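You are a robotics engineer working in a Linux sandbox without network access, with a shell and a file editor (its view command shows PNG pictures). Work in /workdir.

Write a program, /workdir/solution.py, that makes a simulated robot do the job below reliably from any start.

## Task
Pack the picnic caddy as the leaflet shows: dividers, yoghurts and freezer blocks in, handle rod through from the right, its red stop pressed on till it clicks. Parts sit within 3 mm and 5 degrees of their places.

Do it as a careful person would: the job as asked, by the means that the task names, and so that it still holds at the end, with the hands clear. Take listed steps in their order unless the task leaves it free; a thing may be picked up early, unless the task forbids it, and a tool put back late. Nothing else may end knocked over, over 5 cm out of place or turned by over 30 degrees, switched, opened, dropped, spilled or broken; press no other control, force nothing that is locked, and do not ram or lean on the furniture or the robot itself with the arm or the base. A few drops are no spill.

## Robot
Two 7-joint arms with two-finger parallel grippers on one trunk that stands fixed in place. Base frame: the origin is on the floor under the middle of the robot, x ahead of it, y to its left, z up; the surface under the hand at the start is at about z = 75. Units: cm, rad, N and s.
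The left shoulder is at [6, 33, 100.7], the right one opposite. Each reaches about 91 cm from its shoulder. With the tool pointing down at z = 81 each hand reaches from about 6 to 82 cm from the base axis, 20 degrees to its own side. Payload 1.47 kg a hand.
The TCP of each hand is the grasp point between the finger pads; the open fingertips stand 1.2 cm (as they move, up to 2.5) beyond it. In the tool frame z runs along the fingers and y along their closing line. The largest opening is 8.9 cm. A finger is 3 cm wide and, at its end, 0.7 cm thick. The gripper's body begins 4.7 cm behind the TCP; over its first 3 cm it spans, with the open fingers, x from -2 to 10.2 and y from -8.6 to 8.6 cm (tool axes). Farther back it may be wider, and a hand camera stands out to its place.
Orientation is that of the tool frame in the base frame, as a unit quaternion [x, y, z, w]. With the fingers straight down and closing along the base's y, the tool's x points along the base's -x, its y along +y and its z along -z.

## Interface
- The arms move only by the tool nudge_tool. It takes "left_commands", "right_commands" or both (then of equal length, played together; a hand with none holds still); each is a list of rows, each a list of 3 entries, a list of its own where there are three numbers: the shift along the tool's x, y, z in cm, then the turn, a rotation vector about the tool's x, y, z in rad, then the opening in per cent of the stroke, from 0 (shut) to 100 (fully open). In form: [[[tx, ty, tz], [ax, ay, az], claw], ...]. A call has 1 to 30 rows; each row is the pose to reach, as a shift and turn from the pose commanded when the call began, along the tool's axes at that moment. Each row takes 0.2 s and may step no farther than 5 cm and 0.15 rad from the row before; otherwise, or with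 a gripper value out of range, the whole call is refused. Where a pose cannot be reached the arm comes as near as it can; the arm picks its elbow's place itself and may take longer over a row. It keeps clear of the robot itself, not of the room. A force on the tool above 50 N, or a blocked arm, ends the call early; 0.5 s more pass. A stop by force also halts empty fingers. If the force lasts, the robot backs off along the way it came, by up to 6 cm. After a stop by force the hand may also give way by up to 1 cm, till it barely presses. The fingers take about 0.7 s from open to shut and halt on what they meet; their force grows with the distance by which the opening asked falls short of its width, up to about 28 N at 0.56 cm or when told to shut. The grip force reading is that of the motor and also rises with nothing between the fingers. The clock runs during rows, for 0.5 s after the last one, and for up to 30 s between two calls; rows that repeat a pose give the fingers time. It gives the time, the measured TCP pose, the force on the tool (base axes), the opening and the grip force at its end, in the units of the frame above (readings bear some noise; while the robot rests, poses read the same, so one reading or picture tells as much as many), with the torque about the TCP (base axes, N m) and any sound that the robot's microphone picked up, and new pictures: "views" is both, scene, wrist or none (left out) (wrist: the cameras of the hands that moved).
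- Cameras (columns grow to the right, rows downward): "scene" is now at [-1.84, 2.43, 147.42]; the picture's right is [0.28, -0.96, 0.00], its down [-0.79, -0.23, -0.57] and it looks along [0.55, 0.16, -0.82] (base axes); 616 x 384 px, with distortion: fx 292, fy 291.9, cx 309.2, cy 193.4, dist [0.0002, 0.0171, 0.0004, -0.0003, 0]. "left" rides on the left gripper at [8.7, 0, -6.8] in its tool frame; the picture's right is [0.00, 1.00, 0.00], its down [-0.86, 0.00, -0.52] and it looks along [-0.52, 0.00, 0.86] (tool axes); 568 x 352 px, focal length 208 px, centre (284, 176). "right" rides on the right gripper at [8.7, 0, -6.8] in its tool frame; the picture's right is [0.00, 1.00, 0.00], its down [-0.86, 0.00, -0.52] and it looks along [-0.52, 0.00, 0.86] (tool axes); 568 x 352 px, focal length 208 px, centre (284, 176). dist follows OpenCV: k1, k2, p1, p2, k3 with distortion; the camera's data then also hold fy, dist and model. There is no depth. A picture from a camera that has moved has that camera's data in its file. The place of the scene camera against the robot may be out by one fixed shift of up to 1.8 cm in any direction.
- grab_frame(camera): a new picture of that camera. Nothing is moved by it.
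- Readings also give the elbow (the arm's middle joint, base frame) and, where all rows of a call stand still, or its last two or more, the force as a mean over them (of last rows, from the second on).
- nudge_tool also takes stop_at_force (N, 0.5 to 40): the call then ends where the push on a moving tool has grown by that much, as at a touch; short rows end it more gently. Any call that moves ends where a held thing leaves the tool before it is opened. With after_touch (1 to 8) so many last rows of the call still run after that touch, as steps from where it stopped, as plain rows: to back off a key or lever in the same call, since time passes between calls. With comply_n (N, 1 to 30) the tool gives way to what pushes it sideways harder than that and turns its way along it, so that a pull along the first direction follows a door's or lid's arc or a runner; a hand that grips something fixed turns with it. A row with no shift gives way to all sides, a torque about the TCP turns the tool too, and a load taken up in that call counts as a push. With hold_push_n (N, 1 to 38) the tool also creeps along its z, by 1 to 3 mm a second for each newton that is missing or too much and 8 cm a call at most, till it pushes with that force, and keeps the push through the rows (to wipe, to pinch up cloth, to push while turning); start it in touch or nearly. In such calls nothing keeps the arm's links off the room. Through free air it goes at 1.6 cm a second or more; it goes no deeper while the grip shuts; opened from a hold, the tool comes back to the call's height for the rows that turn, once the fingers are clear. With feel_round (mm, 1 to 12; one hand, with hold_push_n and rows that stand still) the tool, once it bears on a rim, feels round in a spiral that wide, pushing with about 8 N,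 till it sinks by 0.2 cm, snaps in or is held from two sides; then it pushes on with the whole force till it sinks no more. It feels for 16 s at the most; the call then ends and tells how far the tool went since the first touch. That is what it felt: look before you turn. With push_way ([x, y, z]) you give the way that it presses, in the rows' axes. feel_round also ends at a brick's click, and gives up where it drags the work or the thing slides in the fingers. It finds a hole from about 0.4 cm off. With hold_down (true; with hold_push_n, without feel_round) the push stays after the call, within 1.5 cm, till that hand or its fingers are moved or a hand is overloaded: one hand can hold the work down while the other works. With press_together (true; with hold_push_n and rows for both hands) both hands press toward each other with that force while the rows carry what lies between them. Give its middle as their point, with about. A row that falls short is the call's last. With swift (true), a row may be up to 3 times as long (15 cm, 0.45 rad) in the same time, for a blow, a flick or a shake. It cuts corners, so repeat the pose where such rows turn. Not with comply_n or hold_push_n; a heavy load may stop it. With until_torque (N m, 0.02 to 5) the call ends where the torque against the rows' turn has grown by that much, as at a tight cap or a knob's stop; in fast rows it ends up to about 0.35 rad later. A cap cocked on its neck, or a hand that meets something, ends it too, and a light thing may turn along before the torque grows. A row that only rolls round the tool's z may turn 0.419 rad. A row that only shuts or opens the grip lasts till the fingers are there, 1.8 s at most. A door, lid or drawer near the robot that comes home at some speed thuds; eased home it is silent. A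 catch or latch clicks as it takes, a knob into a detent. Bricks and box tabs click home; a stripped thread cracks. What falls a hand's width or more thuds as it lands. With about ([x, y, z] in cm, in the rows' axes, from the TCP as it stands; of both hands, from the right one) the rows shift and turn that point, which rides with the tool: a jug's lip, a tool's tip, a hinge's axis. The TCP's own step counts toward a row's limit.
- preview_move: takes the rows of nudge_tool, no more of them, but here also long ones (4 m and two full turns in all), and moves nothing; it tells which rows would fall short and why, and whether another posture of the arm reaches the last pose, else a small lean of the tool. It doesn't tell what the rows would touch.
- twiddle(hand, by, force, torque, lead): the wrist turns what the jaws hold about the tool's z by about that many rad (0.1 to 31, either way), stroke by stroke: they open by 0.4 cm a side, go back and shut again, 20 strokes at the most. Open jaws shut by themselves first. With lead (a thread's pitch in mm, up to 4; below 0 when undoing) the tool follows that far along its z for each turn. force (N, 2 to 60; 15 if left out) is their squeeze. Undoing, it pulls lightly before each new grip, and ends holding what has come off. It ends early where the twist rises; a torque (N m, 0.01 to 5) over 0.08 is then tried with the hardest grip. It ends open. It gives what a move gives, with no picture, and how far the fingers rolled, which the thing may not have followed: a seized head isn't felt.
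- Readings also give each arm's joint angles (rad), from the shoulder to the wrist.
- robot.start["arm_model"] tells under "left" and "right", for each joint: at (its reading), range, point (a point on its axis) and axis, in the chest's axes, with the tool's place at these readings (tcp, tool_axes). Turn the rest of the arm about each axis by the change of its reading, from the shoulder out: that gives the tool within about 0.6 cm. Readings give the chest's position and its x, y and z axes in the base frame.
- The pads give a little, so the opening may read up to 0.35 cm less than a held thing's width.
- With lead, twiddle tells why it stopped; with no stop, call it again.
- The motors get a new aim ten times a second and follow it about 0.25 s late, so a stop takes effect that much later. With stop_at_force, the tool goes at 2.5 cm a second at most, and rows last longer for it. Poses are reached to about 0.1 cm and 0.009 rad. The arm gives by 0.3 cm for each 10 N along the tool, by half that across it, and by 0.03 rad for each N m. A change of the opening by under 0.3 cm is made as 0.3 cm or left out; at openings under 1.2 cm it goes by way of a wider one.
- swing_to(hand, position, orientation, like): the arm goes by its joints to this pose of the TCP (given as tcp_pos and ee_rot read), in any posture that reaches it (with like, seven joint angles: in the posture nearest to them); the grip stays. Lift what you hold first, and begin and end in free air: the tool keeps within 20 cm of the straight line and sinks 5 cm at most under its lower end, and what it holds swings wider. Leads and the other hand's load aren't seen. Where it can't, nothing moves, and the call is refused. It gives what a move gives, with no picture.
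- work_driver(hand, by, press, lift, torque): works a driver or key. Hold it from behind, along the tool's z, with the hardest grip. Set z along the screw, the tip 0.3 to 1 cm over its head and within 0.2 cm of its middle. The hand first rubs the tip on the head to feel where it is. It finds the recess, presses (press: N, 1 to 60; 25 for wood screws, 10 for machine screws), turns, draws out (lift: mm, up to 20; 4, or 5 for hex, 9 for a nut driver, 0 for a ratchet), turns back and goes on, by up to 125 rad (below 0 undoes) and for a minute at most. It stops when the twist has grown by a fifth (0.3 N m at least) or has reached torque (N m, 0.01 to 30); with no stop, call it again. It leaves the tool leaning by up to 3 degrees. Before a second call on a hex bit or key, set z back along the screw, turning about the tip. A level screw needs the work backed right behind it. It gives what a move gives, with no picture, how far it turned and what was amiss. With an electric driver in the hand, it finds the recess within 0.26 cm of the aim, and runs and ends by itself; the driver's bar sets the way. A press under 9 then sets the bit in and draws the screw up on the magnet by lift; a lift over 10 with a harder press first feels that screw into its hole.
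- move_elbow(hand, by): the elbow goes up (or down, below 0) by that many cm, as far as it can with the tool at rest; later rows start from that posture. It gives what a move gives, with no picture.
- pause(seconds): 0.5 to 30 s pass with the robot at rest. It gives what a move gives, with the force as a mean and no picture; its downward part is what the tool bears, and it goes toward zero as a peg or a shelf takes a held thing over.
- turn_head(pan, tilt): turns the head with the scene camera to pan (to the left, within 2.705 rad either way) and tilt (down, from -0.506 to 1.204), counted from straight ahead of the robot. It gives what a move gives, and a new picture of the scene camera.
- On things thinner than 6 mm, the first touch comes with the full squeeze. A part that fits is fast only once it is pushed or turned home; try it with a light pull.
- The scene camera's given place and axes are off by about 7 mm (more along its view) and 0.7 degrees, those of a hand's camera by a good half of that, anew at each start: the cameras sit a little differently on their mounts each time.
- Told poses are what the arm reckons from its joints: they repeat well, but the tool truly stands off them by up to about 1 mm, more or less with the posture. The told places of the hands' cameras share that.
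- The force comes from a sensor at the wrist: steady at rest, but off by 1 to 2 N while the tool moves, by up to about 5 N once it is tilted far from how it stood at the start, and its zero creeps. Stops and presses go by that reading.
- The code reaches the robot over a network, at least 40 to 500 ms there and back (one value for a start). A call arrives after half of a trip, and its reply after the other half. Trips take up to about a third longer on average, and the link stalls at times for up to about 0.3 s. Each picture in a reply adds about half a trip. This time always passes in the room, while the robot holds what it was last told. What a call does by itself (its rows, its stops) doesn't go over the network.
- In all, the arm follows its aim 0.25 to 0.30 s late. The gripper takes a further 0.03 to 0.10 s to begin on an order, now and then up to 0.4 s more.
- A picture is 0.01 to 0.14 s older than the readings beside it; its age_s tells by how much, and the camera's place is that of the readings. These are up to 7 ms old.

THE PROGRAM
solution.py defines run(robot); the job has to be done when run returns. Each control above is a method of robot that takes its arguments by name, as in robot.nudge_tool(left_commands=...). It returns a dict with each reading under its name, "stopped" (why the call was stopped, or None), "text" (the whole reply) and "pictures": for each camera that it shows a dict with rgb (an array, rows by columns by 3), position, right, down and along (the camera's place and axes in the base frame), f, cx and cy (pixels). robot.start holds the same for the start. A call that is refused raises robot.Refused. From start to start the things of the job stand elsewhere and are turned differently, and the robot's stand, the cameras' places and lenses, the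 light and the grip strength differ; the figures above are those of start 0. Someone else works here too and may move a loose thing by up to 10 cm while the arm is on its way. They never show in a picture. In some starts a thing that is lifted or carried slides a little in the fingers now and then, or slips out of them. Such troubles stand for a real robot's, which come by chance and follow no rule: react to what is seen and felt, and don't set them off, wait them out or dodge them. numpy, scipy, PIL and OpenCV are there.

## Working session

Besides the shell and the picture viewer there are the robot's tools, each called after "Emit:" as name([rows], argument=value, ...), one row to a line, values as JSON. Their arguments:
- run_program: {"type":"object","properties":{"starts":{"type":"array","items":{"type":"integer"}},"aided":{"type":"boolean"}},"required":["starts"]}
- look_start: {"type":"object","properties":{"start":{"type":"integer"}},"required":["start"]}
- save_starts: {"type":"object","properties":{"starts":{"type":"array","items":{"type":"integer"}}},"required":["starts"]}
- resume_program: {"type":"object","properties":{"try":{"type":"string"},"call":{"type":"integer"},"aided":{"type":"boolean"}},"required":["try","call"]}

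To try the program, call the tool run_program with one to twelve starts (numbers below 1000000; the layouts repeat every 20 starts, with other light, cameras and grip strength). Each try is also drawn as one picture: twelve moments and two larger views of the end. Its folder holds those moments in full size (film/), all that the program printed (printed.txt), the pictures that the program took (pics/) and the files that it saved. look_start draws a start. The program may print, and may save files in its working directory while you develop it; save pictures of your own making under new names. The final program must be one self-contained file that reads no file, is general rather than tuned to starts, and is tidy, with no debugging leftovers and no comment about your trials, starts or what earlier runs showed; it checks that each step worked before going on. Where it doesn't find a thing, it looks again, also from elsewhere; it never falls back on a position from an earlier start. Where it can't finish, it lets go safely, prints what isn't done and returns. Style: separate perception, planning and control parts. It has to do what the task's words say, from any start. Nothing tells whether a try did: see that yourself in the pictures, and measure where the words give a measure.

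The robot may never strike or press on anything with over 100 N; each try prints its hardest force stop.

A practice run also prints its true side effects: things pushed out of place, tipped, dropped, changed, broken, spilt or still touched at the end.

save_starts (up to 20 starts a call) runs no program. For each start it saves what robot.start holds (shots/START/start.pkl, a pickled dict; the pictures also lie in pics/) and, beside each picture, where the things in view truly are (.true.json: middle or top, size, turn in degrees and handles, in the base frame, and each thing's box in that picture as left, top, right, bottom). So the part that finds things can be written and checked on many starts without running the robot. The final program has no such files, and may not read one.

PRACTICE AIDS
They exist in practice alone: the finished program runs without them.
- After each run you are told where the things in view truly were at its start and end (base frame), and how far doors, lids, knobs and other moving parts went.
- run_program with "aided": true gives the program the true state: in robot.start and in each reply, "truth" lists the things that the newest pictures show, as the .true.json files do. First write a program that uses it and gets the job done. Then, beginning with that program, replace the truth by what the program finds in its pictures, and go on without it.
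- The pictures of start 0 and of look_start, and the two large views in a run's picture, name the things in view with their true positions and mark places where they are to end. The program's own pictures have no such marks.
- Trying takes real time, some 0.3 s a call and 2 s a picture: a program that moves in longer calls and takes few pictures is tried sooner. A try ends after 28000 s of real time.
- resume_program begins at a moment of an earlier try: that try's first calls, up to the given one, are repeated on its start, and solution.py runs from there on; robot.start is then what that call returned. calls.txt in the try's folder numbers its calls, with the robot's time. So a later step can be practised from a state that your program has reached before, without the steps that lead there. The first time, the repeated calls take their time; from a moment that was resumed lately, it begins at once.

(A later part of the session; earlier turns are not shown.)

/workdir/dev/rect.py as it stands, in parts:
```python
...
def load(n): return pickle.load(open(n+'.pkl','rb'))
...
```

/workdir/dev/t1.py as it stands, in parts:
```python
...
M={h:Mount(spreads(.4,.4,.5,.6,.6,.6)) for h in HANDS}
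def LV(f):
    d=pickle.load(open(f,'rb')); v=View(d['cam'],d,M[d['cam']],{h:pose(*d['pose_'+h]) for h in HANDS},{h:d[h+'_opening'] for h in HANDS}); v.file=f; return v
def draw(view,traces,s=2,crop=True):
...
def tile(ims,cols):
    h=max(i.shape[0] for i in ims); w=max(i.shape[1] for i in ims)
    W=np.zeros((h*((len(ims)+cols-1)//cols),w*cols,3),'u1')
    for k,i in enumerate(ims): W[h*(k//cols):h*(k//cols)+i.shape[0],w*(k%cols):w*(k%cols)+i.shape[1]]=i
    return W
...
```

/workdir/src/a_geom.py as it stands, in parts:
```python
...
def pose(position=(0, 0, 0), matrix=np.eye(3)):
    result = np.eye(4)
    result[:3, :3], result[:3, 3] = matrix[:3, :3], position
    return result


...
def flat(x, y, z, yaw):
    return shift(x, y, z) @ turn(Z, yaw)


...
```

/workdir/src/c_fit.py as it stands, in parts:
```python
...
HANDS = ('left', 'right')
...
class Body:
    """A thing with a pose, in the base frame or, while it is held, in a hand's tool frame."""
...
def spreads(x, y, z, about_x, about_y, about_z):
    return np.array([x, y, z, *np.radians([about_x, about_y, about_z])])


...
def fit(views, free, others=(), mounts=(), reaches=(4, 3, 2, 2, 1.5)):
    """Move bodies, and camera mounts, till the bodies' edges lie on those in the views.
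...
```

```bash
cd /workdir; cat src/b_kit.py; cat src/c_fit.py
```

```text
# ======================================================================================
# The kit and the gripper
# ======================================================================================
# The caddy's frame lies on the table under its middle: x to the right and y to the back,
# for someone who faces its label. Every part's frame lies in the part's middle.

CADDY_HALF_LENGTH, CADDY_HALF_WIDTH = 12.14, 6.24
GABLE_INSIDE, WALL_INSIDE, LINER = 11.49, 5.75, 0.3
WALL_TOP, FLOOR_TOP = 5.48, 0.6
GROOVE_WIDTH, GROOVES = 0.6, (-5.68, 0.0, 5.68)
HOLE_HEIGHT, HOLE_RADIUS, CADDY_HEIGHT = 14.04, 0.74, 15.8
DIVIDER_HEIGHT, DIVIDER_THICKNESS = 4.8, 0.5
ROD_TIP, ROD_SHOULDER, ROD_NECK, ROD_END = -13.5, -12.4, 12.1, 13.5
TRAY_FLOOR = 0.4


def caddy_shape():
    half, wide, slot = CADDY_HALF_LENGTH, CADDY_HALF_WIDTH, GROOVE_WIDTH / 2
    ear = [(1.72, 11.0)] + [(1.72 * c, CADDY_HEIGHT - 1.72 * (1 - s)) for c, s, _ in ring(1, 0, 24)[:7]]
    roof = [(wide, 0), (wide, 5.83), (1.7, 12.28)]
    corners = [box((-half, half), (-wide, wide), (0, FLOOR_TOP))]
    holes = []
    stops = [-GABLE_INSIDE - slot, *GROOVES, GABLE_INSIDE + slot]
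    for s in (-1, 1):
        faces = (s * GABLE_INSIDE, s * half)
        for outline in (roof, ear):
            corners.append([(x, t * y, z) for x in faces for y, z in outline for t in (-1, 1)])
        holes += [(HOLE_RADIUS, shift(x, 0, HOLE_HEIGHT) @ turn(Y, 90)) for x in faces]
        corners.append(box((-half, half), (s * WALL_INSIDE, s * wide), (0, WALL_TOP)))
        for a, b in zip(stops, stops[1:]):
            corners.append(box((a + slot, b - slot), (s * (WALL_INSIDE - LINER), s * WALL_INSIDE),
                               (0, WALL_TOP)))
        for t in (-1, 1):
            corners.append(box((s * (GABLE_INSIDE - LINER), s * GABLE_INSIDE),
                               (t * slot, t * WALL_INSIDE), (0, WALL_TOP)))
    return Shape(corners, 0.5, holes)


def divider_shape(length, slots, side):
    """A plate along x, with slots from its middle to its upper (side 1) or lower edge."""
    faces, edge, slot = np.array([-0.5, 0.5]) * DIVIDER_THICKNESS, side * DIVIDER_HEIGHT / 2, 0.29
    stops = [-length / 2 - slot, *slots, length / 2 + slot]
    teeth = [box((a + slot, b - slot), faces, (0, edge)) for a, b in zip(stops, stops[1:])]
    return Shape([box((-length / 2, length / 2), faces, (0, -edge))] + teeth, 0.3)


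YOGHURT = turned_shape([(1.65, -4.9), (1.75, -3.2), (2.15, -1.9), (2.1, 0.6), (2.3, 4.0), (2.3, 4.9)],
                       (0, 5), 0.4)
SHAPES = {
    'caddy': caddy_shape(),
    'short divider': divider_shape(11.4, (0.0,), 1),
    'long divider': divider_shape(22.8, GROOVES, -1),
    'freezer block': Shape([box((-2.1, 2.1), (-2.1, 2.1), (-4.85, 3.95)),
                            np.vstack([ring(0.85, 3.95, 16), ring(0.85, 4.85, 16)])], 0.35),
    'grape yoghurt': YOGHURT,
    'orange yoghurt': YOGHURT,
    'rod': turned_shape([(0.3, ROD_TIP), (0.41, ROD_TIP + 0.12), (0.41, ROD_SHOULDER), (0.55, ROD_SHOULDER),
                         (0.675, ROD_SHOULDER + 0.13), (0.675, ROD_NECK), (1.125, ROD_NECK),
                         (1.125, ROD_END - 0.35), (0.8, ROD_END)], (0, 1, 4, 6, 7, 8), 0.3),
    'stop': turned_shape([(1.15, -0.9), (1.15, 0.62), (0.87, 0.9)], (0, 1, 2), 0.2),
}

FULL_OPENING = 8.89
PAD_HALF_WIDTH, PAD_THICKNESS, PAD_LENGTH = 1.5, 0.65, 3.8


def fingertip(opening):
    """How far the fingertips stand beyond the TCP; they swing on links."""
    return float(np.sqrt(5.5 ** 2 - (opening / 2 - 0.9) ** 2) - 2.95)


def gripper_corners(opening):
    """The gripper in its tool frame: the two pads first, the camera last."""
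    half, tip = opening / 2, fingertip(opening)
    knuckle, knuckle_z = np.interp(opening, (0, 2.5, 5.2, 8.9), (5.1, 5.9, 6.9, 8.3)), -3.7 - 0.35 * opening
    pads, links = [], []
    for s in (-1, 1):
        pads.append(box((-PAD_HALF_WIDTH, PAD_HALF_WIDTH), (s * half, s * (half + PAD_THICKNESS)),
                        (tip - PAD_LENGTH, tip)))
        links.append(box((-0.85, 0.85), (s * (half + 0.3), s * (half + 1.3)), (tip - 4.5, tip - 1.0)))
        outline = [(half + 0.3, tip - 3.8), (half + 1.7, tip - 3.8), (knuckle, knuckle_z),
                   (4.5, -8.5), (1.5, -8.5), (0.9 + 0.3 * half, -4.7)]
        links.append([(x, s * y, z) for y, z in outline for x in (-1.3, 1.3)])
    body = np.vstack([box((-2.3, 2.9), (-5, 5), (-4.7,)), box((-3.6, 3.6), (-5, 5), (-11, -16))])
    return pads + links + [body, box((-5.5, -2), (-2, 2), (-7.5, -12)), box((6.5, 10.2), (-2, 2), (-6.2, -9.5))]


# ======================================================================================
# Perception: cameras and model fitting
# ======================================================================================

HANDS = ('left', 'right')
OPPONENT = np.array([[0.33, 0.34, 0.33], [0.8, -0.8, 0.0], [0.4, 0.4, -0.8]], 'f4')


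class Mount:
    """What is known of one camera: the error of its told place, and its colour cast."""

    def __init__(self, spread):
        self.error = np.eye(4)
        self.spread = np.array(spread, float)
        self.gains = np.ones(3, 'f4')


class View:
    """One picture, with the camera's pose and the state of both hands."""

    def __init__(self, name, picture, mount, tools, openings):
        self.name, self.mount, self.tools, self.openings = name, mount, tools, openings
        self.rgb = np.asarray(picture['rgb'])
        axes = np.array([picture[key] for key in ('right', 'down', 'along')], float).T
        self.told = pose(picture['position'], Rotation.from_matrix(axes).as_matrix())
        self.focal = np.array([picture['f'], picture.get('fy', picture['f'])], float)
        self.centre = np.array([picture['cx'], picture['cy']], float) - 0.5
        if picture.get('dist') is not None:
            lens = np.array([[self.focal[0], 0, self.centre[0]], [0, self.focal[1], self.centre[1]], [0, 0, 1]])
            self.rgb = cv2.undistort(self.rgb, lens, np.array(picture['dist'], float))
        self.size = np.array(self.rgb.shape[1::-1])
        self.colours = self.rgb.astype('f4') @ OPPONENT.T
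        self.wobble = np.eye(4)
        self.grippers = [(Solids(gripper_corners(openings[hand])[:-1 if hand == name else None]), tools[hand])
                         for hand in HANDS]

    @property
    def camera(self):
        return self.told @ self.mount.error @ self.wobble

    def project(self, points):
        """Pixels of points in the base frame, and whether they fall inside the picture."""
        local = apply(inverse(self.camera), points)
        pixels = local[..., :2] / np.maximum(local[..., 2:], 0.1) * self.focal + self.centre
        inside = (local[..., 2] > 1) & ((pixels > 3) & (pixels < self.size - 4)).all(-1)
        return pixels, inside

    def rays(self, pixels):
        local = (np.asarray(pixels, float) - self.centre) / self.focal
        return np.concatenate([local, np.ones_like(local[..., :1])], -1) @ self.camera[:3, :3].T

    def on_level(self, pixels, height):
        """Where the pixels' rays meet a horizontal plane."""
        rays, eye = self.rays(pixels), self.camera[:3, 3]
        return eye + rays * ((height - eye[2]) / np.minimum(rays[..., 2:], -1e-3))


class Body:
    """A thing with a pose, in the base frame or, while it is held, in a hand's tool frame."""

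    def __init__(self, kind, frame, hand=None):
        self.kind, self.shape, self.pose, self.hand = kind, SHAPES[kind], frame, hand
        self.support = 0.0

    def seen_in(self, view):
        return view.tools[self.hand] @ self.pose if self.hand else self.pose


def hidden(view, points, others, margin=0.08):
    """Which points in the base frame lie behind a gripper or one of the bodies."""
    result = np.zeros(len(points), bool)
    eye = view.camera[:3, 3]
    for solids, frame in view.grippers + [(body.shape, body.seen_in(view)) for body in others]:
        back = inverse(frame)
        result[~result] = solids.blocks(apply(back, eye), apply(back, points[~result]), margin)
    return result


class Trace:
    """The edge points of a body that one view shows."""

    def __init__(self, view, body, others):
        self.view, self.body = view, body
        frame, eye = body.seen_in(view), view.camera[:3, 3]
        local_eye = apply(inverse(frame), eye)
        points, tangents = body.shape.edges(local_eye)
        keep = view.project(apply(frame, points))[1]
        keep[keep] = ~body.shape.blocks(local_eye, points[keep])
        points, tangents = points[keep], tangents[keep]
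        rays = points - local_eye
        sideways = unit(np.cross(rays, tangents)) * np.linalg.norm(rays, axis=1)[:, None] / view.focal[0]
        keep = np.abs((unit(rays) * tangents).sum(1)) < 0.97
        for offset in (-2, 2):
            keep &= ~hidden(view, apply(frame, points + offset * sideways), others, 0.3)
        covered = [body.shape.blocks(local_eye, local_eye + 3 * (rays + offset * sideways), 0.0)
                   for offset in (-0.7, 0.7)]
        tangents = np.where((covered[1] & ~covered[0])[:, None], -tangents, tangents)
        self.points, self.tangents = points[keep], tangents[keep]
        self.outline = (covered[0] != covered[1])[keep]

    def place(self):
        """Camera-frame points, pixels and pixel normals, which point outward on the outline."""
        view = self.view
        frame = inverse(view.camera) @ self.body.seen_in(view)
        local = apply(frame, self.points)
        normals = unit(np.cross(local, self.tangents @ frame[:3, :3].T)[:, :2])
        return local, local[:, :2] / local[:, 2:] * view.focal + view.centre, normals, frame

    def measure(self, reach):
        """Look along each normal for the edge; keep where it is and how distinct."""
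        _, pixels, normals, _ = self.place()
        step = 0.5 if reach < 5 else 1.0
        offsets = np.arange(-np.ceil(reach / step) - 2, np.ceil(reach / step) + 3) * step
        along = normals[:, ::-1] * [1, -1]
        profile = 0
        for tap in (-1.2, 0, 1.2):
            at = ((pixels + tap * along)[:, None] + offsets[:, None] * normals[:, None]).astype('f4')
            profile = profile + cv2.remap(self.view.colours, at[..., 0], at[..., 1], cv2.INTER_CUBIC,
                                          borderMode=cv2.BORDER_REPLICATE) / 3
        slope = np.linalg.norm(profile[:, 2:] - profile[:, :-2], axis=2) / (2 * step)
        before, middle, after = slope[:, :-2], slope[:, 1:-1], slope[:, 2:]
        peaks = np.where((middle >= before) & (middle > after), middle, 0)
        best = (peaks * np.exp(-0.5 * (offsets[2:-2] / (0.6 * reach)) ** 2)).argmax(1)
        a, b, c = (values[np.arange(len(best)), best] for values in (before, peaks, after))
        found = offsets[2:-2][best] + step * np.clip(0.5 * (a - c) / np.minimum(a - 2 * b + c, -1e-6), -0.5, 0.5)
        self.targets = pixels + found[:, None] * normals
        self.strength = b ** 2 / (b ** 2 + 8.0 ** 2)

    def linearise(self):
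        """Residuals in pixels, and their rates for a small motion of the body and of the camera."""
        local, pixels, normals, frame = self.place()
        lateral = normals * self.view.focal / local[:, 2:]
        rate = np.c_[lateral, -(lateral * local[:, :2]).sum(1) / local[:, 2]]
        turned = rate @ frame[:3, :3]
        return (((self.targets - pixels) * normals).sum(1),
                np.c_[turned, np.cross(self.points, turned)], -np.c_[rate, np.cross(local, rate)])


def spreads(x, y, z, about_x, about_y, about_z):
    return np.array([x, y, z, *np.radians([about_x, about_y, about_z])])


VIEW_WOBBLE = spreads(0.03, 0.03, 0.03, 0.06, 0.06, 0.06)


def fit(views, free, others=(), mounts=(), reaches=(4, 3, 2, 2, 1.5)):
    """Move bodies, and camera mounts, till the bodies' edges lie on those in the views.

    free maps each body to how far it may be from its present pose, along and about its own
    axes. Each body's support becomes the share of its outline that was found in place.
    """
    slots = ([(body, 'pose', spread) for body, spread in free.items()]
             + [(mount, 'error', mount.spread) for mount in mounts]
             + [(view, 'wobble', VIEW_WOBBLE) for view in views])
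    index = {id(owner): np.arange(6 * i, 6 * i + 6) for i, (owner, _, _) in enumerate(slots)}
    for view in views:
        view.wobble = np.eye(4)
    origins = [np.eye(4) if field == 'error' else getattr(owner, field) for owner, field, _ in slots]
    stiffness = np.concatenate([spread for _, _, spread in slots]) ** -2.0
    everything = list(dict.fromkeys([*free, *others]))
    for reach in reaches:
        traces = [Trace(view, body, [other for other in everything if other is not body])
                  for view in views for body in free]
        traces = [trace for trace in traces if len(trace.points) > 3]
        for trace in traces:
            trace.measure(reach)
        for scale in (0.6 * reach, 0.3 * reach, 0.25 * reach):
            strays = [inverse(origin) @ getattr(owner, field) for origin, (owner, field, _) in zip(origins, slots)]
            matrix = np.diag(stiffness)
            vector = -stiffness * np.concatenate([np.r_[stray[:3, 3], rotvec(stray)] for stray in strays])
            for trace in traces:
                residual, by_body, by_camera = trace.linearise()
                weight = trace.strength * np.where(trace.outline, 1.0, 0.4) / (1 + (residual / scale) ** 2)
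                owners = [o for o in (trace.body, trace.view, trace.view.mount) if id(o) in index]
                columns = np.concatenate([index[id(owner)] for owner in owners])
                rates = np.hstack([by_body, by_camera, by_camera][:len(owners)])
                matrix[np.ix_(columns, columns)] += rates.T @ (weight[:, None] * rates)
                vector[columns] += rates.T @ (weight * residual)
            for (owner, field, _), step in zip(slots, np.linalg.solve(matrix, vector).reshape(-1, 6)):
                setattr(owner, field, getattr(owner, field) @ pose(step[:3], rotation(step[3:])))
    for body in free:
        hits = [((np.abs(t.linearise()[0]) < 1.0) & (t.strength > 0.15))[t.outline] for t in traces if t.body is body]
        hits = np.concatenate(hits) if hits else []
        body.support = float(np.mean(hits)) if len(hits) > 8 else 0.0
    return traces
```

```bash
cd /workdir; cat dev/lib0.py; cat dev/t1.py; cat dev/t2.py; cat solution.py | tail -60
```

```text
import numpy as np, cv2, pickle, json
from scipy.spatial.transform import Rotation as Rot
np.set_printoptions(precision=3, suppress=True, linewidth=200)
rad=np.radians
def unit(v): v=np.asarray(v,float); return v/np.linalg.norm(v)
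def rv(v): return Rot.from_rotvec(v).as_matrix()
def Rz(a): return rv([0,0,a])
DOWN=np.diag([-1.,1,-1])
def down(yaw=0,pitch=0):
    return Rz(rad(yaw))@rv([0,-rad(pitch),0])@DOWN
CAMP=np.array([8.7,0,-6.7])
def split(h,R):
    z=R[:,2]; ax=np.cross([0,0,-1.],z); n=np.linalg.norm(ax)
    sw=ax/n*np.arctan2(n,-z[2]) if n>1e-9 else np.zeros(3)
    T=rv(sw).T@R@DOWN
    yaw=np.arctan2(T[1,0],T[0,0]); mid=rad(140) if h=='left' else rad(-140)
    return sw,(yaw-mid+np.pi)%(2*np.pi)-np.pi+mid
class Bot:
    def __init__(s,robot):
        s.r=robot; s.last=robot.start; s.claw={}
        for h in('left','right'): s.claw[h]=min(100,s.last[h+'_opening']/8.88*100)
    def pose(s,h):
        return np.array(s.last[h+'_tcp_pos'],float),Rot.from_quat(s.last[h+'_ee_rot']).as_matrix()
    def go(s,h,p,R=None,claw=None,step=4.0,views='none',**kw):
        p0,R0=s.pose(h); p=np.array(p,float)
        R=R0 if R is None else R
        claw=s.claw[h] if claw is None else claw
        s0,y0=split(h,R0); s1,y1=split(h,R)
        n=max(1,int(np.ceil(max(np.linalg.norm(p-p0)/step,(abs(y1-y0)+np.linalg.norm(s1-s0))/0.14))))
        pts=[(p0+(p-p0)*t,rv(s0+(s1-s0)*t)@Rz(y0+(y1-y0)*t)@DOWN) for t in np.arange(1,n+1)/n]
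        while pts:
            part,pts=pts[:20],pts[20:]
            rows=[[(R0.T@(q-p0)).tolist(),Rot.from_matrix(R0.T@Q).as_rotvec().tolist(),float(claw)] for q,Q in part]
            s.last=s.r.nudge_tool(**{h+'_commands':rows},views=views if not pts else 'none',**kw)
            s.claw[h]=claw
            if s.last['stopped']:
                print('STOP',s.last['stopped']); break
            p0,R0=part[-1]
        e=s.pose(h)[0]-p
        if np.linalg.norm(e)>0.4 and not s.last['stopped']: print('short',h,p,e)
        return s.last
    def snap(s,cam,name):
        r=s.r.grab_frame(camera=cam)
        d=dict(r['pictures'][cam]); d['cam']=cam; d['truth']=r.get('truth')
        for h in('left','right'): d['pose_'+h]=s.pose(h); d[h+'_opening']=s.last[h+'_opening']
        pickle.dump(d,open(name+'.pkl','wb'))
        cv2.imwrite(name+'.png',d['rgb'][...,::-1])
        return d
    def look(s,h,target,dist,yaw,pitch,name,off=0.25,up=None):
        R=down(yaw,pitch)
        a=0.543-off
        d=R@np.array([-np.sin(a),0,np.cos(a)])
        p=np.array(target,float)-dist*d-R@CAMP
        if up:
            q=s.pose(h)[0].copy()
            if q[2]<up-.5: q[2]=up; s.go(h,q)
            s.go(h,[p[0],p[1],max(up,p[2])],R)
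        s.go(h,p,R)
        print(name,p,s.pose(h)[0]-p,Rot.from_matrix(R.T@s.pose(h)[1]).as_rotvec(),s.last[h+'_joint angles'])
        return s.snap(h,name)
import pickle,glob,time,sys
exec(''.join(open('/workdir/src/'+f).read() for f in('a_geom.py','b_kit.py','c_fit.py')))
np.set_printoptions(precision=3,suppress=True,linewidth=160)
M={h:Mount(spreads(.4,.4,.5,.6,.6,.6)) for h in HANDS}
def LV(f):
    d=pickle.load(open(f,'rb')); v=View(d['cam'],d,M[d['cam']],{h:pose(*d['pose_'+h]) for h in HANDS},{h:d[h+'_opening'] for h in HANDS}); v.file=f; return v
def draw(view,traces,s=2,crop=True):
    im=cv2.resize(view.rgb[...,::-1],None,fx=s,fy=s,interpolation=cv2.INTER_CUBIC).copy(); allp=[]
    for t in traces:
        if t.view is view:
            px=t.place()[1]; r=t.linearise()[0]; allp.append(px)
            for p,e,o,st in zip(px,r,t.outline,t.strength):
                c=(0,255,0) if abs(e)<.5 else (0,255,255) if abs(e)<1 else (0,0,255)
                if not o: c=(255,)+c[1:]
                if st<.15: c=(0,0,0)
                cv2.circle(im,tuple(np.round(((p+.5)*s-.5)*8).astype(int)),6,c,-1,cv2.LINE_AA,3)
    if crop and allp:
        a=np.vstack(allp); lo=np.maximum((a.min(0)-10)*s,0).astype(int); hi=((a.max(0)+10)*s).astype(int); im=im[lo[1]:hi[1],lo[0]:hi[0]]
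    return im[::-1,::-1] if view.name!='scene' else im
def tile(ims,cols):
    h=max(i.shape[0] for i in ims); w=max(i.shape[1] for i in ims)
    W=np.zeros((h*((len(ims)+cols-1)//cols),w*cols,3),'u1')
    for k,i in enumerate(ims): W[h*(k//cols):h*(k//cols)+i.shape[0],w*(k%cols):w*(k%cols)+i.shape[1]]=i
    return W
if __name__=='__main__':
    V=[LV(f) for f in sorted(glob.glob('/workdir/runs/005_start14/[lrk]?.pkl'))]
    c=Body('caddy',flat(39.8,7.1,75,-90)); print(len(c.shape.points))
    t=time.time(); tr=fit(V,{c:spreads(1,1,.5,.1,.1,5)},mounts=list(M.values()),reaches=(8,6,4,3,2,2,1.5)); print(time.time()-t)
    print(c.pose[:3,3],yaw_of(c.pose),c.support)
    for h in HANDS: print(h,M[h].error[:3,3],rotvec(M[h].error),np.load(f'he_{h}14.npy'))
    for v in V: print(v.file[-6:],v.wobble[:3,3],rotvec(v.wobble)*57.3)
    cv2.imwrite('../m0.png',tile([draw(v,tr,s) for v,s in ((V[2],1.5),(V[7],3.5),(V[8],3.5),(V[14],3.5))],2))
from t1 import *
import t1
P=dict(half=12.15,wide=6.25,gi=11.45,wi=5.75,lin=.3,elin=.3,top=5.5,ltop=5.5,slot=.3,g=5.62,hh=14.0,hr=.75,er=1.7,eh=14.05,ny=1.7,nz=12.4,rz=5.75,gw=6.25)
def shp(P):
    half,wide,slot=P['half'],P['wide'],P['slot']
    ear=[(P['er'],11)]+[(P['er']*c,P['eh']+P['er']*s) for c,s,_ in ring(1,0,24)[:7]]
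    roof=[(P['gw'],0),(P['gw'],P['rz']),(1.7,P['nz'])]
    corners=[box((-half,half),(-wide,wide),(0,.6))]; holes=[]
    stops=[-P['gi']-slot,-P['g'],0,P['g'],P['gi']+slot]
    for s in(-1,1):
        faces=(s*P['gi'],s*half)
        for o in(roof,ear): corners.append([(x,t*y,z) for x in faces for y,z in o for t in(-1,1)])
        holes+=[(P['hr'],shift(x,0,P['hh'])@turn(Y,90)) for x in faces]
        corners.append(box((-half,half),(s*P['wi'],s*wide),(0,P['top'])))
        for a,b in zip(stops,stops[1:]): corners.append(box((a+slot,b-slot),(s*(P['wi']-P['lin']),s*P['wi']),(0,P['ltop'])))
        for t in(-1,1): corners.append(box((s*(P['gi']-P['elin']),s*P['gi']),(t*slot,t*P['wi']),(0,P['ltop'])))
    return Shape(corners,.3,holes)
V=[LV(f) for f in sorted(glob.glob('/workdir/runs/005_start14/[lrk]?.pkl'))]
c=Body('caddy',flat(39.8,7.1,75,-90)); c.shape=shp(P)
from scipy.spatial import cKDTree
for it in range(5):
    c.shape=shp(P); c.pose[2,3]=75
    tr=fit(V,{c:spreads(1,1,.001,.01,.01,5)},mounts=list(M.values()),reaches=(8,6,4,3,2) if it==0 else (4,3) if it<3 else (2,2))
    base=c.shape; tree=cKDTree(base.points); keys=[k for k in P if k not in('ny','wi')]
    D=[]
    for k in keys:
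        Q=dict(P); Q[k]+=.004; s2=shp(Q); t2=cKDTree(s2.points)
        dd,ii=t2.query(base.points); d=(s2.points[ii]-base.points)/.004; d[dd>.01]=0; D.append(d)
    D=np.array(D); A=[];b=[]
    for t in tr:
        r,jb,_=t.linearise(); ii=tree.query(t.points)[1]
        w=np.sqrt(t.strength/(1+(r/(1.5 if it<3 else .6))**2))
        A.append(np.einsum('knj,nj->nk',D[:,ii],jb[:,:3])*w[:,None]); b.append(r*w)
    A=np.vstack(A); b=np.concatenate(b)
    x=np.linalg.solve(A.T@A+np.eye(len(keys))*100,A.T@b)
    for k,v in zip(keys,x): P[k]+=v
    print(round(b.std(),3),{k:round(float(v),3) for k,v in P.items()},c.pose[:3,3],yaw_of(c.pose))
for h in HANDS: print(h,M[h].error[:3,3],rotvec(M[h].error))
pickle.dump({h:M[h].error for h in HANDS},open('m14.pkl','wb'))
cv2.imwrite('../m0.png',tile([draw(v,tr,s) for v,s in ((V[2],2.2),(V[6],3.5))],2))
        for h in('left','right'): s.claw[h]=min(100,s.last[h+'_opening']/8.88*100)
    def pose(s,h):
        return np.array(s.last[h+'_tcp_pos'],float),Rot.from_quat(s.last[h+'_ee_rot']).as_matrix()
    def go(s,h,p,R=None,claw=None,step=4.0,views='none',**kw):
        p0,R0=s.pose(h); p=np.array(p,float)
        R=R0 if R is None else R
        claw=s.claw[h] if claw is None else claw
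        s0,y0=split(h,R0); s1,y1=split(h,R)
        n=max(1,int(np.ceil(max(np.linalg.norm(p-p0)/step,(abs(y1-y0)+np.linalg.norm(s1-s0))/0.14))))
        pts=[(p0+(p-p0)*t,rv(s0+(s1-s0)*t)@Rz(y0+(y1-y0)*t)@DOWN) for t in np.arange(1,n+1)/n]
        while pts:
            part,pts=pts[:20],pts[20:]
            rows=[[(R0.T@(q-p0)).tolist(),Rot.from_matrix(R0.T@Q).as_rotvec().tolist(),float(claw)] for q,Q in part]
            s.last=s.r.nudge_tool(**{h+'_commands':rows},views=views if not pts else 'none',**kw)
            s.claw[h]=claw
            if s.last['stopped']:
                print('STOP',s.last['stopped']); break
            p0,R0=part[-1]
        e=s.pose(h)[0]-p
        if np.linalg.norm(e)>0.4 and not s.last['stopped']: print('short',h,p,e)
        return s.last
    def snap(s,cam,name):
        r=s.r.grab_frame(camera=cam)
        d=dict(r['pictures'][cam]); d['cam']=cam; d['truth']=r.get('truth')
        for h in('left','right'): d['pose_'+h]=s.pose(h); d[h+'_opening']=s.last[h+'_opening']
        pickle.dump(d,open(name+'.pkl','wb'))
        cv2.imwrite(name+'.png',d['rgb'][...,::-1])
        return d
    def look(s,h,target,dist,yaw,pitch,name,off=0.25,up=None):
        R=down(yaw,pitch)
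        a=0.543-off
        d=R@np.array([-np.sin(a),0,np.cos(a)])
        p=np.array(target,float)-dist*d-R@CAMP
        if up:
            q=s.pose(h)[0].copy()
            if q[2]<up-.5: q[2]=up; s.go(h,q)
            s.go(h,[p[0],p[1],max(up,p[2])],R)
        s.go(h,p,R)
        print(name,p,s.pose(h)[0]-p,Rot.from_matrix(R.T@s.pose(h)[1]).as_rotvec(),s.last[h+'_joint angles'])
        return s.snap(h,name)
def run(robot):
    b=Bot(robot)
    t=[t for t in robot.start['truth'] if 'picnic' in t['name']][0]
    c=np.array(t['centre'][:2]+[75.]); yaw=t['yaw']
    b.go('right',[45,-25,108],down(0))
    off=np.array([0,5.85,0]);
    g=c+Rz(rad(yaw))@off
    b.go('left',g+[0,0,25],down(yaw),claw=35)
    b.go('left',g+[0,0,7],step=3)
    b.go('left',g+[0,0,5.2],step=1)
    b.go('left',g+[0,0,5.2],claw=0); r=robot.pause(seconds=0.5); print(r['text'])
    b.go('left',g+[0,0,8],step=1); r=robot.pause(seconds=0.5); print(r['text'])
    b.snap('scene','s0'); b.snap('left','l0')
    for a in np.linspace(yaw,270,7)[1:]:
        g=c+[-2,0,0]+Rz(rad(a))@off
        b.go('left',g+[0,0,8],down(a))
    b.go('left',g+[0,0,4.5],step=1,stop_at_force=5); print(b.last['text'])
    b.go('left',b.pose('left')[0],claw=35)
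    b.go('left',g+[0,0,25],step=3)
    b.snap('scene','s1')
```

View /workdir/start0/pics/000_scene.png

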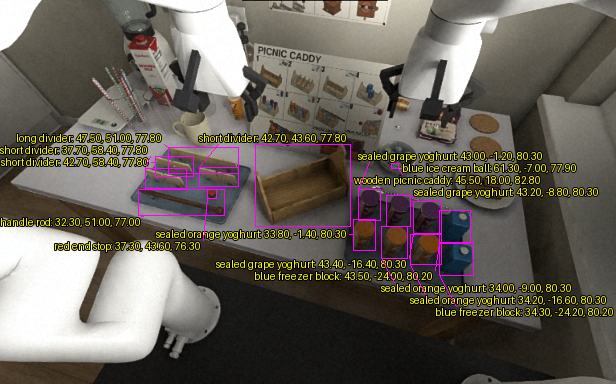

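```bash
cd /workdir; cat dev/mont.py; cat dev/reach.py; python - <<'E'
import json,pickle
for s in range(20):
    T={}
    for c in('scene','left','right'):
        d=json.load(open(f'shots/{s}/pics/000_{c}.true.json'))
        d=d if isinstance(d,list) else d['things']
        for t in d: T[(t['name'],tuple(t['centre']))]=t
    f=lambda n:[(t['centre'][0],t['centre'][1],t['yaw']) for k,t in sorted(T.items()) if n in k[0]]
    st=pickle.load(open(f'shots/{s}/start.pkl','rb'))
    print(s,'cad',f('wooden picnic'),'LT',f('left caddy tray'),'RT',f('right caddy tray'),'rod',f('handle rod'),'stop',f('red end'),'L',st['left_tcp_pos'],'R',st['right_tcp_pos'])
E
```

```text
import sys
from PIL import Image
# usage: mont.py out cols scale rot files...
out,cols,sc,rot=sys.argv[1],int(sys.argv[2]),float(sys.argv[3]),int(sys.argv[4]); fs=sys.argv[5:]
ims=[Image.open(f).convert('RGB') for f in fs]
ims=[i.rotate(rot) if i.size==(568,352) else i for i in ims]
w=int(max(i.size[0] for i in ims)*sc);h=int(max(i.size[1] for i in ims)*sc)
W=Image.new('RGB',(w*cols,h*((len(ims)+cols-1)//cols)))
for k,i in enumerate(ims): W.paste(i.resize((int(i.size[0]*sc),int(i.size[1]*sc)),Image.BICUBIC),(w*(k%cols),h*(k//cols)))
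W.save(out)
import json,numpy as np
for s in range(20):
    T=json.load(open(f'/workdir/shots/{s}/pics/000_scene.true.json'))['things']
    g=lambda w:np.array([t['centre'][:2] for t in T if w in t['name']])
    c=g('picnic')[0]; items=np.vstack([g('yog'),g('freezer')]); rt=items.mean(0); lt=g('long')[0]-[8,0]
    mid=(rt[1]+15+lt[1]-15)/2
    d=lambda p,y:np.hypot(p[0]-6,p[1]-y)
    cells=[(c[0]+b,mid+a) for b in(2.84,-2.84) for a in(8.52,2.84,-2.84,-8.52)]
    print(s,'caddy',c,'rel',np.round(c[0]-rt[0],1),np.round(c[1]-mid,1),'gap',round(lt[1]-rt[1]-30,1),'R->cells',[round(d(p,-33)) for p in cells],'L->cells max',round(max(d(p,33) for p in cells)),'L->blocks',[round(d(p,33)) for p in g('freezer')],'L->yog',sorted(round(d(p,33)) for p in g('yog')))
0 cad [(45.5, 18.0, 130.0)] LT [] RT [] rod [(32.3, 51.0, -74.0)] stop [(37.3, 43.6, -90.0)] L [36.17, 28.92, 112.21] R [45.98, -5.4, 110.76]
1 cad [(46.4, 20.5, -86.0)] LT [] RT [(38.3, -11.1, -90.0)] rod [(32.1, 49.9, -75.0)] stop [(37.1, 42.4, -90.0)] L [40.03, 33.57, 105.43] R [45.44, -8.66, 102.55]
2 cad [(60.6, 9.9, -88.0)] LT [] RT [(53.6, -22.6, -87.0)] rod [(45.9, 42.0, -77.0)] stop [(50.6, 34.3, -93.0)] L [36.56, 14.06, 108.28] R [36.93, -13.09, 110.19]
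3 cad [(52.6, 18.5, -101.0)] LT [] RT [(43.9, -13.6, -90.0)] rod [(36.3, 49.6, -78.0)] stop [(40.8, 41.9, -94.0)] L [37.6, 26.89, 111.92] R [38.81, -5.25, 107.1]
4 cad [(58.8, 16.9, -170.0)] LT [] RT [(54.5, -10.0, -90.0)] rod [(46.4, 56.6, -73.0)] stop [(51.6, 49.3, -89.0)] L [29.76, 65.33, 102.08] R [37.56, -11.04, 107.94]
5 cad [(49.0, 0.0, -95.0)] LT [] RT [(38.3, -30.5, -88.0)] rod [(31.4, 30.6, -74.0)] stop [(36.4, 23.2, -90.0)] L [37.86, 10.07, 108.1] R [39.98, -23.3, 106.86]
6 cad [(55.7, 1.1, -86.0)] LT [] RT [(43.2, -31.8, -87.0)] rod [(35.5, 31.3, -76.0)] stop [(40.3, 23.8, -92.0)] L [45.79, 6.8, 101.68] R [38.24, -31.74, 108.65]
7 cad [(59.6, 10.9, -95.0)] LT [] RT [(48.9, -19.7, -90.0)] rod [(42.0, 40.7, -73.0)] stop [(47.2, 33.4, -89.0)] L [43.31, 16.42, 101.91] R [36.54, -14.17, 108.15]
8 cad [(45.2, 11.1, 145.0)] LT [] RT [(38.5, -22.0, -89.0)] rod [(32.3, 41.0, -74.0)] stop [(37.3, 33.6, -90.0)] L [36.54, 14.1, 108.28] R [43.25, -16.65, 105.05]
9 cad [(53.8, 19.8, -85.0)] LT [] RT [(44.2, -10.5, -91.0)] rod [(36.4, 49.6, -73.0)] stop [(41.6, 42.3, -89.0)] L [38.58, 25.47, 106.5] R [38.4, -7.89, 111.67]
10 cad [(49.6, 0.4, 138.0)] LT [] RT [(43.3, -31.6, -88.0)] rod [(35.8, 33.4, -72.0)] stop [(41.0, 26.2, -88.0)] L [38.45, 7.27, 112.1] R [42.81, -32.0, 104.16]
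11 cad [(51.6, 26.6, -81.0)] LT [] RT [(43.0, -10.0, -92.0)] rod [(36.0, 56.4, -73.0)] stop [(41.2, 49.1, -88.0)] L [40.65, 39.31, 110.84] R [46.25, -0.58, 106.39]
12 cad [(55.0, 8.4, -103.0)] LT [] RT [(43.1, -25.3, -88.0)] rod [(36.5, 38.6, -74.0)] stop [(41.5, 31.2, -90.0)] L [35.46, 16.58, 110.21] R [40.62, -22.23, 105.24]
13 cad [(53.0, 5.1, -96.0)] LT [(43.6, 36.2, -91.0)] RT [] rod [(36.4, 36.3, -75.0)] stop [(41.2, 28.8, -91.0)] L [44.46, 12.8, 103.96] R [35.33, -16.8, 110.81]
14 cad [(39.8, 7.1, -90.0)] LT [] RT [] rod [(25.7, 37.1, -72.0)] stop [(31.1, 29.9, -87.0)] L [44.18, 13.75, 105.88] R [40.05, -23.34, 109.14]
15 cad [(59.4, 10.6, -92.0)] LT [(53.9, 43.2, -88.0)] RT [] rod [(46.7, 43.0, -72.0)] stop [(51.9, 35.8, -88.0)] L [45.48, 25.36, 101.83] R [35.98, -15.45, 111.23]
16 cad [(40.9, 15.4, 95.0)] LT [] RT [] rod [(25.4, 46.7, -73.0)] stop [(30.5, 39.4, -89.0)] L [41.69, 20.18, 102.13] R [44.89, -11.28, 103.92]
17 cad [(48.2, 6.0, -76.0)] LT [] RT [(39.2, -24.6, -90.0)] rod [(30.2, 36.9, -73.0)] stop [(35.3, 29.6, -89.0)] L [42.8, 17.63, 105.0] R [40.3, -22.76, 107.65]
18 cad [(55.8, 15.1, -70.0)] LT [] RT [(48.0, -15.4, -91.0)] rod [(41.5, 48.7, -77.0)] stop [(46.2, 41.1, -93.0)] L [43.08, 25.86, 108.26] R [43.21, -16.49, 102.81]
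19 cad [(49.5, 5.1, -72.0)] LT [] RT [(42.5, -28.3, -91.0)] rod [(35.7, 38.1, -71.0)] stop [(41.1, 30.9, -87.0)] L [36.83, 13.44, 111.52] R [40.0, -23.25, 107.68]
```

```bash
cd /workdir; ls runs/005_start14 runs/004_start14; python dev/mont.py m0.png 3 1 180 runs/005_start14/{d0,d1,d2,d3,y0,y1,y2,y3,y4}.png; python - <<'E'
import pickle
d=pickle.load(open('runs/005_start14/y0.pkl','rb'))
for t in d['truth']: print(t)
d=pickle.load(open('runs/005_start14/d0.pkl','rb'))
for t in d['truth']: print(t)
E
```

```text
runs/004_start14:
calls.txt
d0.pkl
d0.png
d1.pkl
d1.png
d2.pkl
d2.png
d3.pkl
d3.png
film
film.png
g_100.pkl
g_100.png
g_28.pkl
g_28.png
g_58.pkl
g_58.png
g_8.pkl
g_8.png
g_side100.pkl
g_side100.png
g_side8.pkl
g_side8.png
ga.pkl
ga.png
k0.pkl
k0.png
k1.pkl
k1.png
k2.pkl
k2.png
k3.pkl
k3.png
k4.pkl
k4.png
k5.pkl
k5.png
k6.pkl
k6.png
l0.pkl
l0.png
l1.pkl
l1.png
l2.pkl
l2.png
l3.pkl
l3.png
l4.pkl
l4.png
pics
printed.txt
r0.pkl
r0.png
r1.pkl
r1.png
r2.pkl
r2.png
r3.pkl
r3.png
r4.pkl
r4.png
r5.pkl
r5.png
solution.py
y0.pkl
y0.png
y1.pkl
y1.png
y2.pkl
y2.png
y3.pkl
y3.png

runs/005_start14:
calls.txt
d0.pkl
d0.png
d1.pkl
d1.png
d2.pkl
d2.png
d3.pkl
d3.png
film
film.png
k0.pkl
k0.png
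k1.pkl
k1.png
k2.pkl
k2.png
k3.pkl
k3.png
k4.pkl
k4.png
k5.pkl
k5.png
k6.pkl
k6.png
l0.pkl
l0.png
l1.pkl
l1.png
l2.pkl
l2.png
l3.pkl
l3.png
l4.pkl
l4.png
l5.pkl
l5.png
pics
printed.txt
r0.pkl
r0.png
r1.pkl
r1.png
r2.pkl
r2.png
r3.pkl
r3.png
r4.pkl
r4.png
r5.pkl
r5.png
solution.py
y0.pkl
y0.png
y1.pkl
y1.png
y2.pkl
y2.png
y3.pkl
y3.png
y4.pkl
y4.png
{'name': 'wooden picnic caddy', 'centre': [39.8, 7.1, 82.8], 'size': [24.3, 12.5, 15.7], 'yaw': -90.0, 'tilt': 0, 'foot_top_z': [75.0, 90.7]}
{'name': 'short divider', 'centre': [35.8, 44.9, 77.8], 'size': [11.4, 0.5, 4.8], 'yaw': -87.0, 'tilt': 0, 'foot_top_z': [75.4, 80.2]}
{'name': 'short divider', 'centre': [36.4, 30.1, 77.8], 'size': [11.4, 0.5, 4.8], 'yaw': -87.0, 'tilt': 0, 'foot_top_z': [75.4, 80.2]}
{'name': 'short divider', 'centre': [30.8, 44.7, 77.8], 'size': [11.4, 0.5, 4.8], 'yaw': -87.0, 'tilt': 0, 'foot_top_z': [75.4, 80.2]}
{'name': 'long divider', 'centre': [40.9, 37.7, 77.8], 'size': [22.8, 0.5, 4.8], 'yaw': -87.0, 'tilt': 0, 'foot_top_z': [75.4, 80.2]}
{'name': 'handle rod', 'centre': [25.7, 37.1, 77.0], 'size': [2.3, 2.3, 27.0], 'yaw': -72.0, 'tilt': 90, 'foot_top_z': [75.9, 78.1]}
{'name': 'sealed grape yoghurt', 'centre': [38.2, -12.7, 80.3], 'size': [4.6, 4.6, 9.8], 'yaw': -92.0, 'tilt': 0, 'foot_top_z': [75.4, 85.2]}
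{'name': 'sealed grape yoghurt', 'centre': [38.0, -20.3, 80.3], 'size': [4.6, 4.6, 9.8], 'yaw': -92.0, 'tilt': 0, 'foot_top_z': [75.4, 85.2]}
{'name': 'sealed grape yoghurt', 'centre': [37.7, -27.9, 80.3], 'size': [4.6, 4.6, 9.8], 'yaw': -92.0, 'tilt': 0, 'foot_top_z': [75.4, 85.2]}
{'name': 'blue freezer block', 'centre': [37.5, -35.5, 80.2], 'size': [4.4, 4.4, 9.7], 'yaw': -92.0, 'tilt': 0, 'foot_top_z': [75.4, 85.1]}
{'name': 'sealed orange yoghurt', 'centre': [29.0, -12.4, 80.3], 'size': [4.6, 4.6, 9.8], 'yaw': -92.0, 'tilt': 0, 'foot_top_z': [75.4, 85.2]}
{'name': 'sealed orange yoghurt', 'centre': [28.8, -20.0, 80.3], 'size': [4.6, 4.6, 9.8], 'yaw': -92.0, 'tilt': 0, 'foot_top_z': [75.4, 85.2]}
{'name': 'sealed orange yoghurt', 'centre': [28.5, -27.6, 80.3], 'size': [4.6, 4.6, 9.8], 'yaw': -92.0, 'tilt': 0, 'foot_top_z': [75.4, 85.2]}
{'name': 'blue freezer block', 'centre': [28.3, -35.2, 80.2], 'size': [4.4, 4.4, 9.7], 'yaw': -92.0, 'tilt': 0, 'foot_top_z': [75.4, 85.1]}
{'name': 'red end stop', 'centre': [31.1, 29.9, 76.3], 'size': [2.3, 2.3, 1.8], 'yaw': -87.0, 'tilt': 0, 'foot_top_z': [75.4, 77.2]}
{'name': 'right caddy tray', 'centre': [33.2, -23.9, 75.6], 'size': [30.0, 21.0, 1.2], 'yaw': -92.0, 'tilt': 0, 'foot_top_z': [75.0, 76.2]}
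{'name': 'wooden picnic caddy', 'centre': [39.8, 7.1, 82.8], 'size': [24.3, 12.5, 15.7], 'yaw': -90.0, 'tilt': 0, 'foot_top_z': [75.0, 90.7]}
{'name': 'short divider', 'centre': [35.8, 44.9, 77.8], 'size': [11.4, 0.5, 4.8], 'yaw': -87.0, 'tilt': 0, 'foot_top_z': [75.4, 80.2]}
{'name': 'short divider', 'centre': [36.4, 30.1, 77.8], 'size': [11.4, 0.5, 4.8], 'yaw': -87.0, 'tilt': 0, 'foot_top_z': [75.4, 80.2]}
{'name': 'short divider', 'centre': [30.8, 44.7, 77.8], 'size': [11.4, 0.5, 4.8], 'yaw': -87.0, 'tilt': 0, 'foot_top_z': [75.4, 80.2]}
{'name': 'long divider', 'centre': [40.9, 37.7, 77.8], 'size': [22.8, 0.5, 4.8], 'yaw': -87.0, 'tilt': 0, 'foot_top_z': [75.4, 80.2]}
{'name': 'handle rod', 'centre': [25.7, 37.1, 77.0], 'size': [2.3, 2.3, 27.0], 'yaw': -72.0, 'tilt': 90, 'foot_top_z': [75.9, 78.1]}
{'name': 'sealed grape yoghurt', 'centre': [38.2, -12.7, 80.3], 'size': [4.6, 4.6, 9.8], 'yaw': -92.0, 'tilt': 0, 'foot_top_z': [75.4, 85.2]}
{'name': 'sealed grape yoghurt', 'centre': [38.0, -20.3, 80.3], 'size': [4.6, 4.6, 9.8], 'yaw': -92.0, 'tilt': 0, 'foot_top_z': [75.4, 85.2]}
{'name': 'sealed grape yoghurt', 'centre': [37.7, -27.9, 80.3], 'size': [4.6, 4.6, 9.8], 'yaw': -92.0, 'tilt': 0, 'foot_top_z': [75.4, 85.2]}
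{'name': 'blue freezer block', 'centre': [37.5, -35.5, 80.2], 'size': [4.4, 4.4, 9.7], 'yaw': -92.0, 'tilt': 0, 'foot_top_z': [75.4, 85.1]}
{'name': 'sealed orange yoghurt', 'centre': [29.0, -12.4, 80.3], 'size': [4.6, 4.6, 9.8], 'yaw': -92.0, 'tilt': 0, 'foot_top_z': [75.4, 85.2]}
{'name': 'sealed orange yoghurt', 'centre': [28.8, -20.0, 80.3], 'size': [4.6, 4.6, 9.8], 'yaw': -92.0, 'tilt': 0, 'foot_top_z': [75.4, 85.2]}
{'name': 'sealed orange yoghurt', 'centre': [28.5, -27.6, 80.3], 'size': [4.6, 4.6, 9.8], 'yaw': -92.0, 'tilt': 0, 'foot_top_z': [75.4, 85.2]}
{'name': 'blue freezer block', 'centre': [28.3, -35.2, 80.2], 'size': [4.4, 4.4, 9.7], 'yaw': -92.0, 'tilt': 0, 'foot_top_z': [75.4, 85.1]}
{'name': 'red end stop', 'centre': [31.1, 29.9, 76.3], 'size': [2.3, 2.3, 1.8], 'yaw': -87.0, 'tilt': 0, 'foot_top_z': [75.4, 77.2]}
{'name': 'left caddy tray', 'centre': [32.9, 37.4, 75.9], 'size': [30.0, 21.0, 1.9], 'yaw': -87.0, 'tilt': 0, 'foot_top_z': [75.0, 76.9]}
```

View /workdir/m0.png

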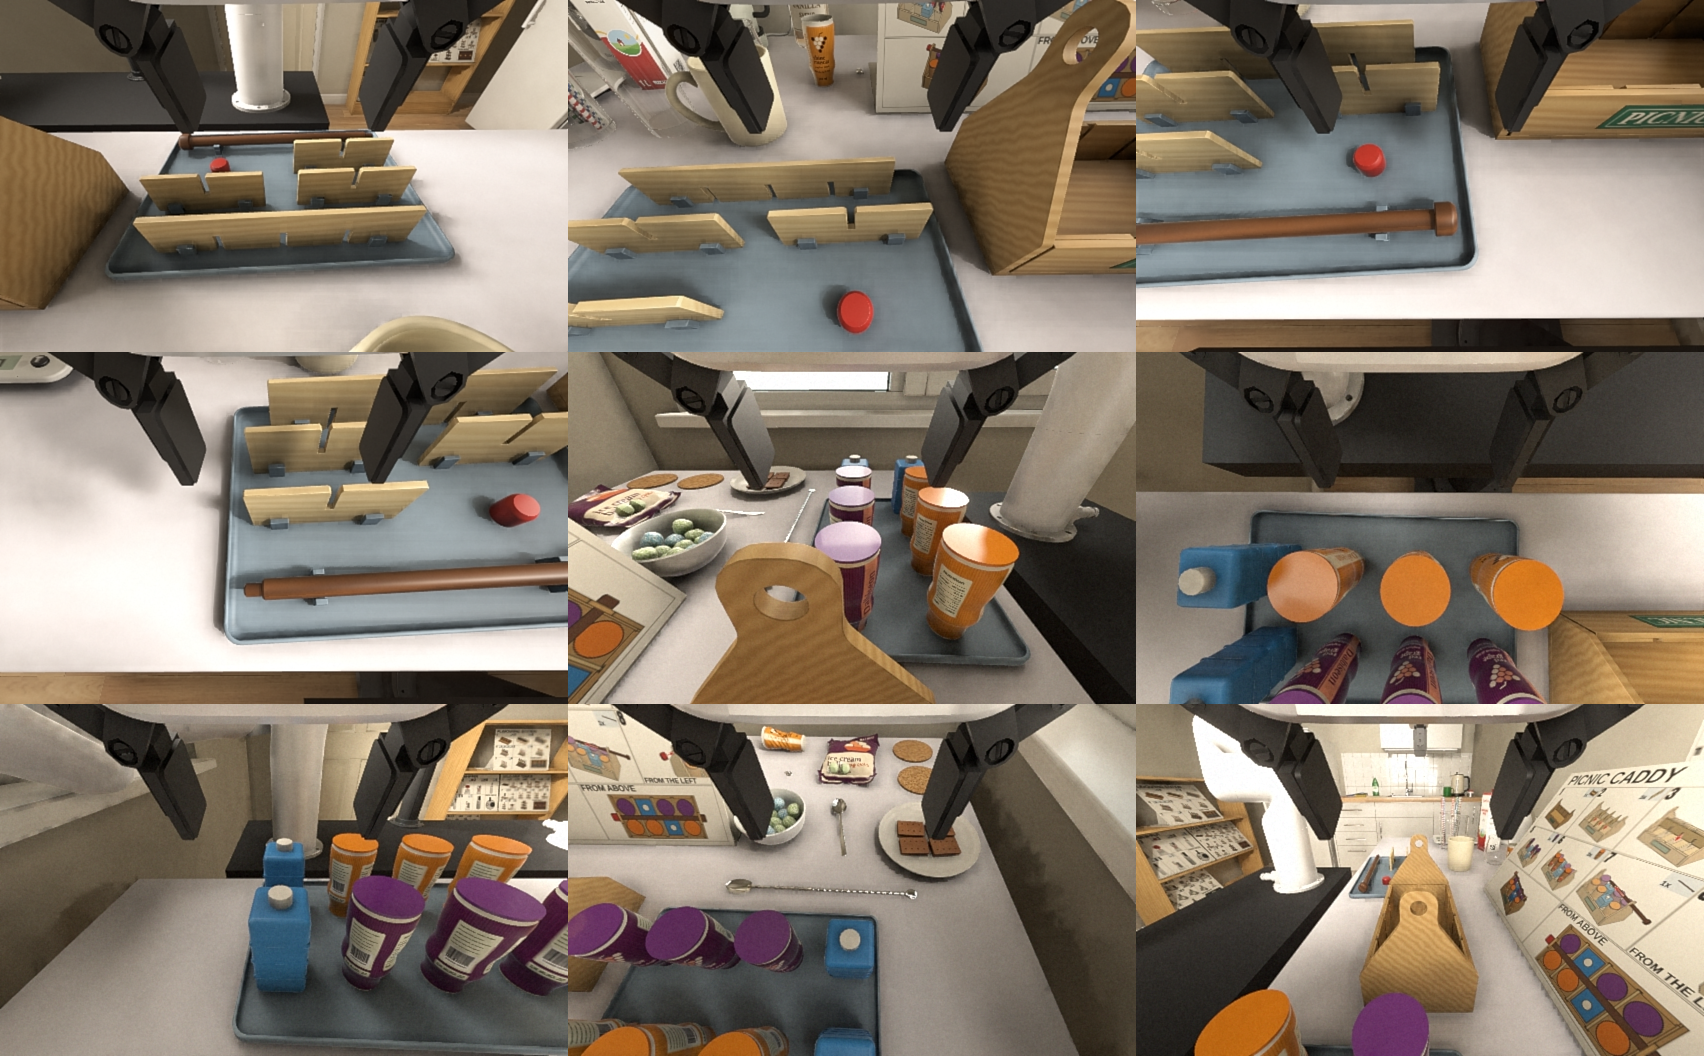

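```bash
cd /workdir/dev; cat > t3.py <<'E'
from t1 import *
m=pickle.load(open('m14.pkl','rb'))
for h in HANDS: M[h].error=m[h]
V=[LV(f) for f in sorted(glob.glob('/workdir/runs/005_start14/y[0-3].pkl'))]
T=pickle.load(open(V[0].file,'rb'))['truth']
B=[]
for t in T:
    k=[k for k in ('freezer block','grape yoghurt','orange yoghurt') if k in t['name']]
    if k: B.append(Body(k[0],flat(*t['centre'],t['yaw'])))
c=Body('caddy',flat(39.8,7.1,75,-90))
tr=fit(V,{b:spreads(.1,.1,.03,.1,.1,1) for b in B},others=[c])
for b in B: print(b.kind,b.pose[:3,3],b.support)
cv2.imwrite('../m0.png',tile([draw(v,tr,s) for v,s in ((V[0],3),(V[1],2),(V[2],2.4),(V[3],2.4))],2))
E
python t3.py
```

```text
grape yoghurt [ 38.193 -12.727  80.305] 0.847953216374269
grape yoghurt [ 38.    -20.307  80.297] 0.7608695652173914
grape yoghurt [ 37.704 -27.902  80.286] 0.8628318584070797
freezer block [ 37.462 -35.528  80.201] 0.7846153846153846
orange yoghurt [ 29.017 -12.418  80.328] 0.7819905213270142
orange yoghurt [ 28.804 -20.026  80.324] 0.7151162790697675
orange yoghurt [ 28.58  -27.606  80.308] 0.6666666666666666
freezer block [ 28.255 -35.259  80.185] 0.8211009174311926
```

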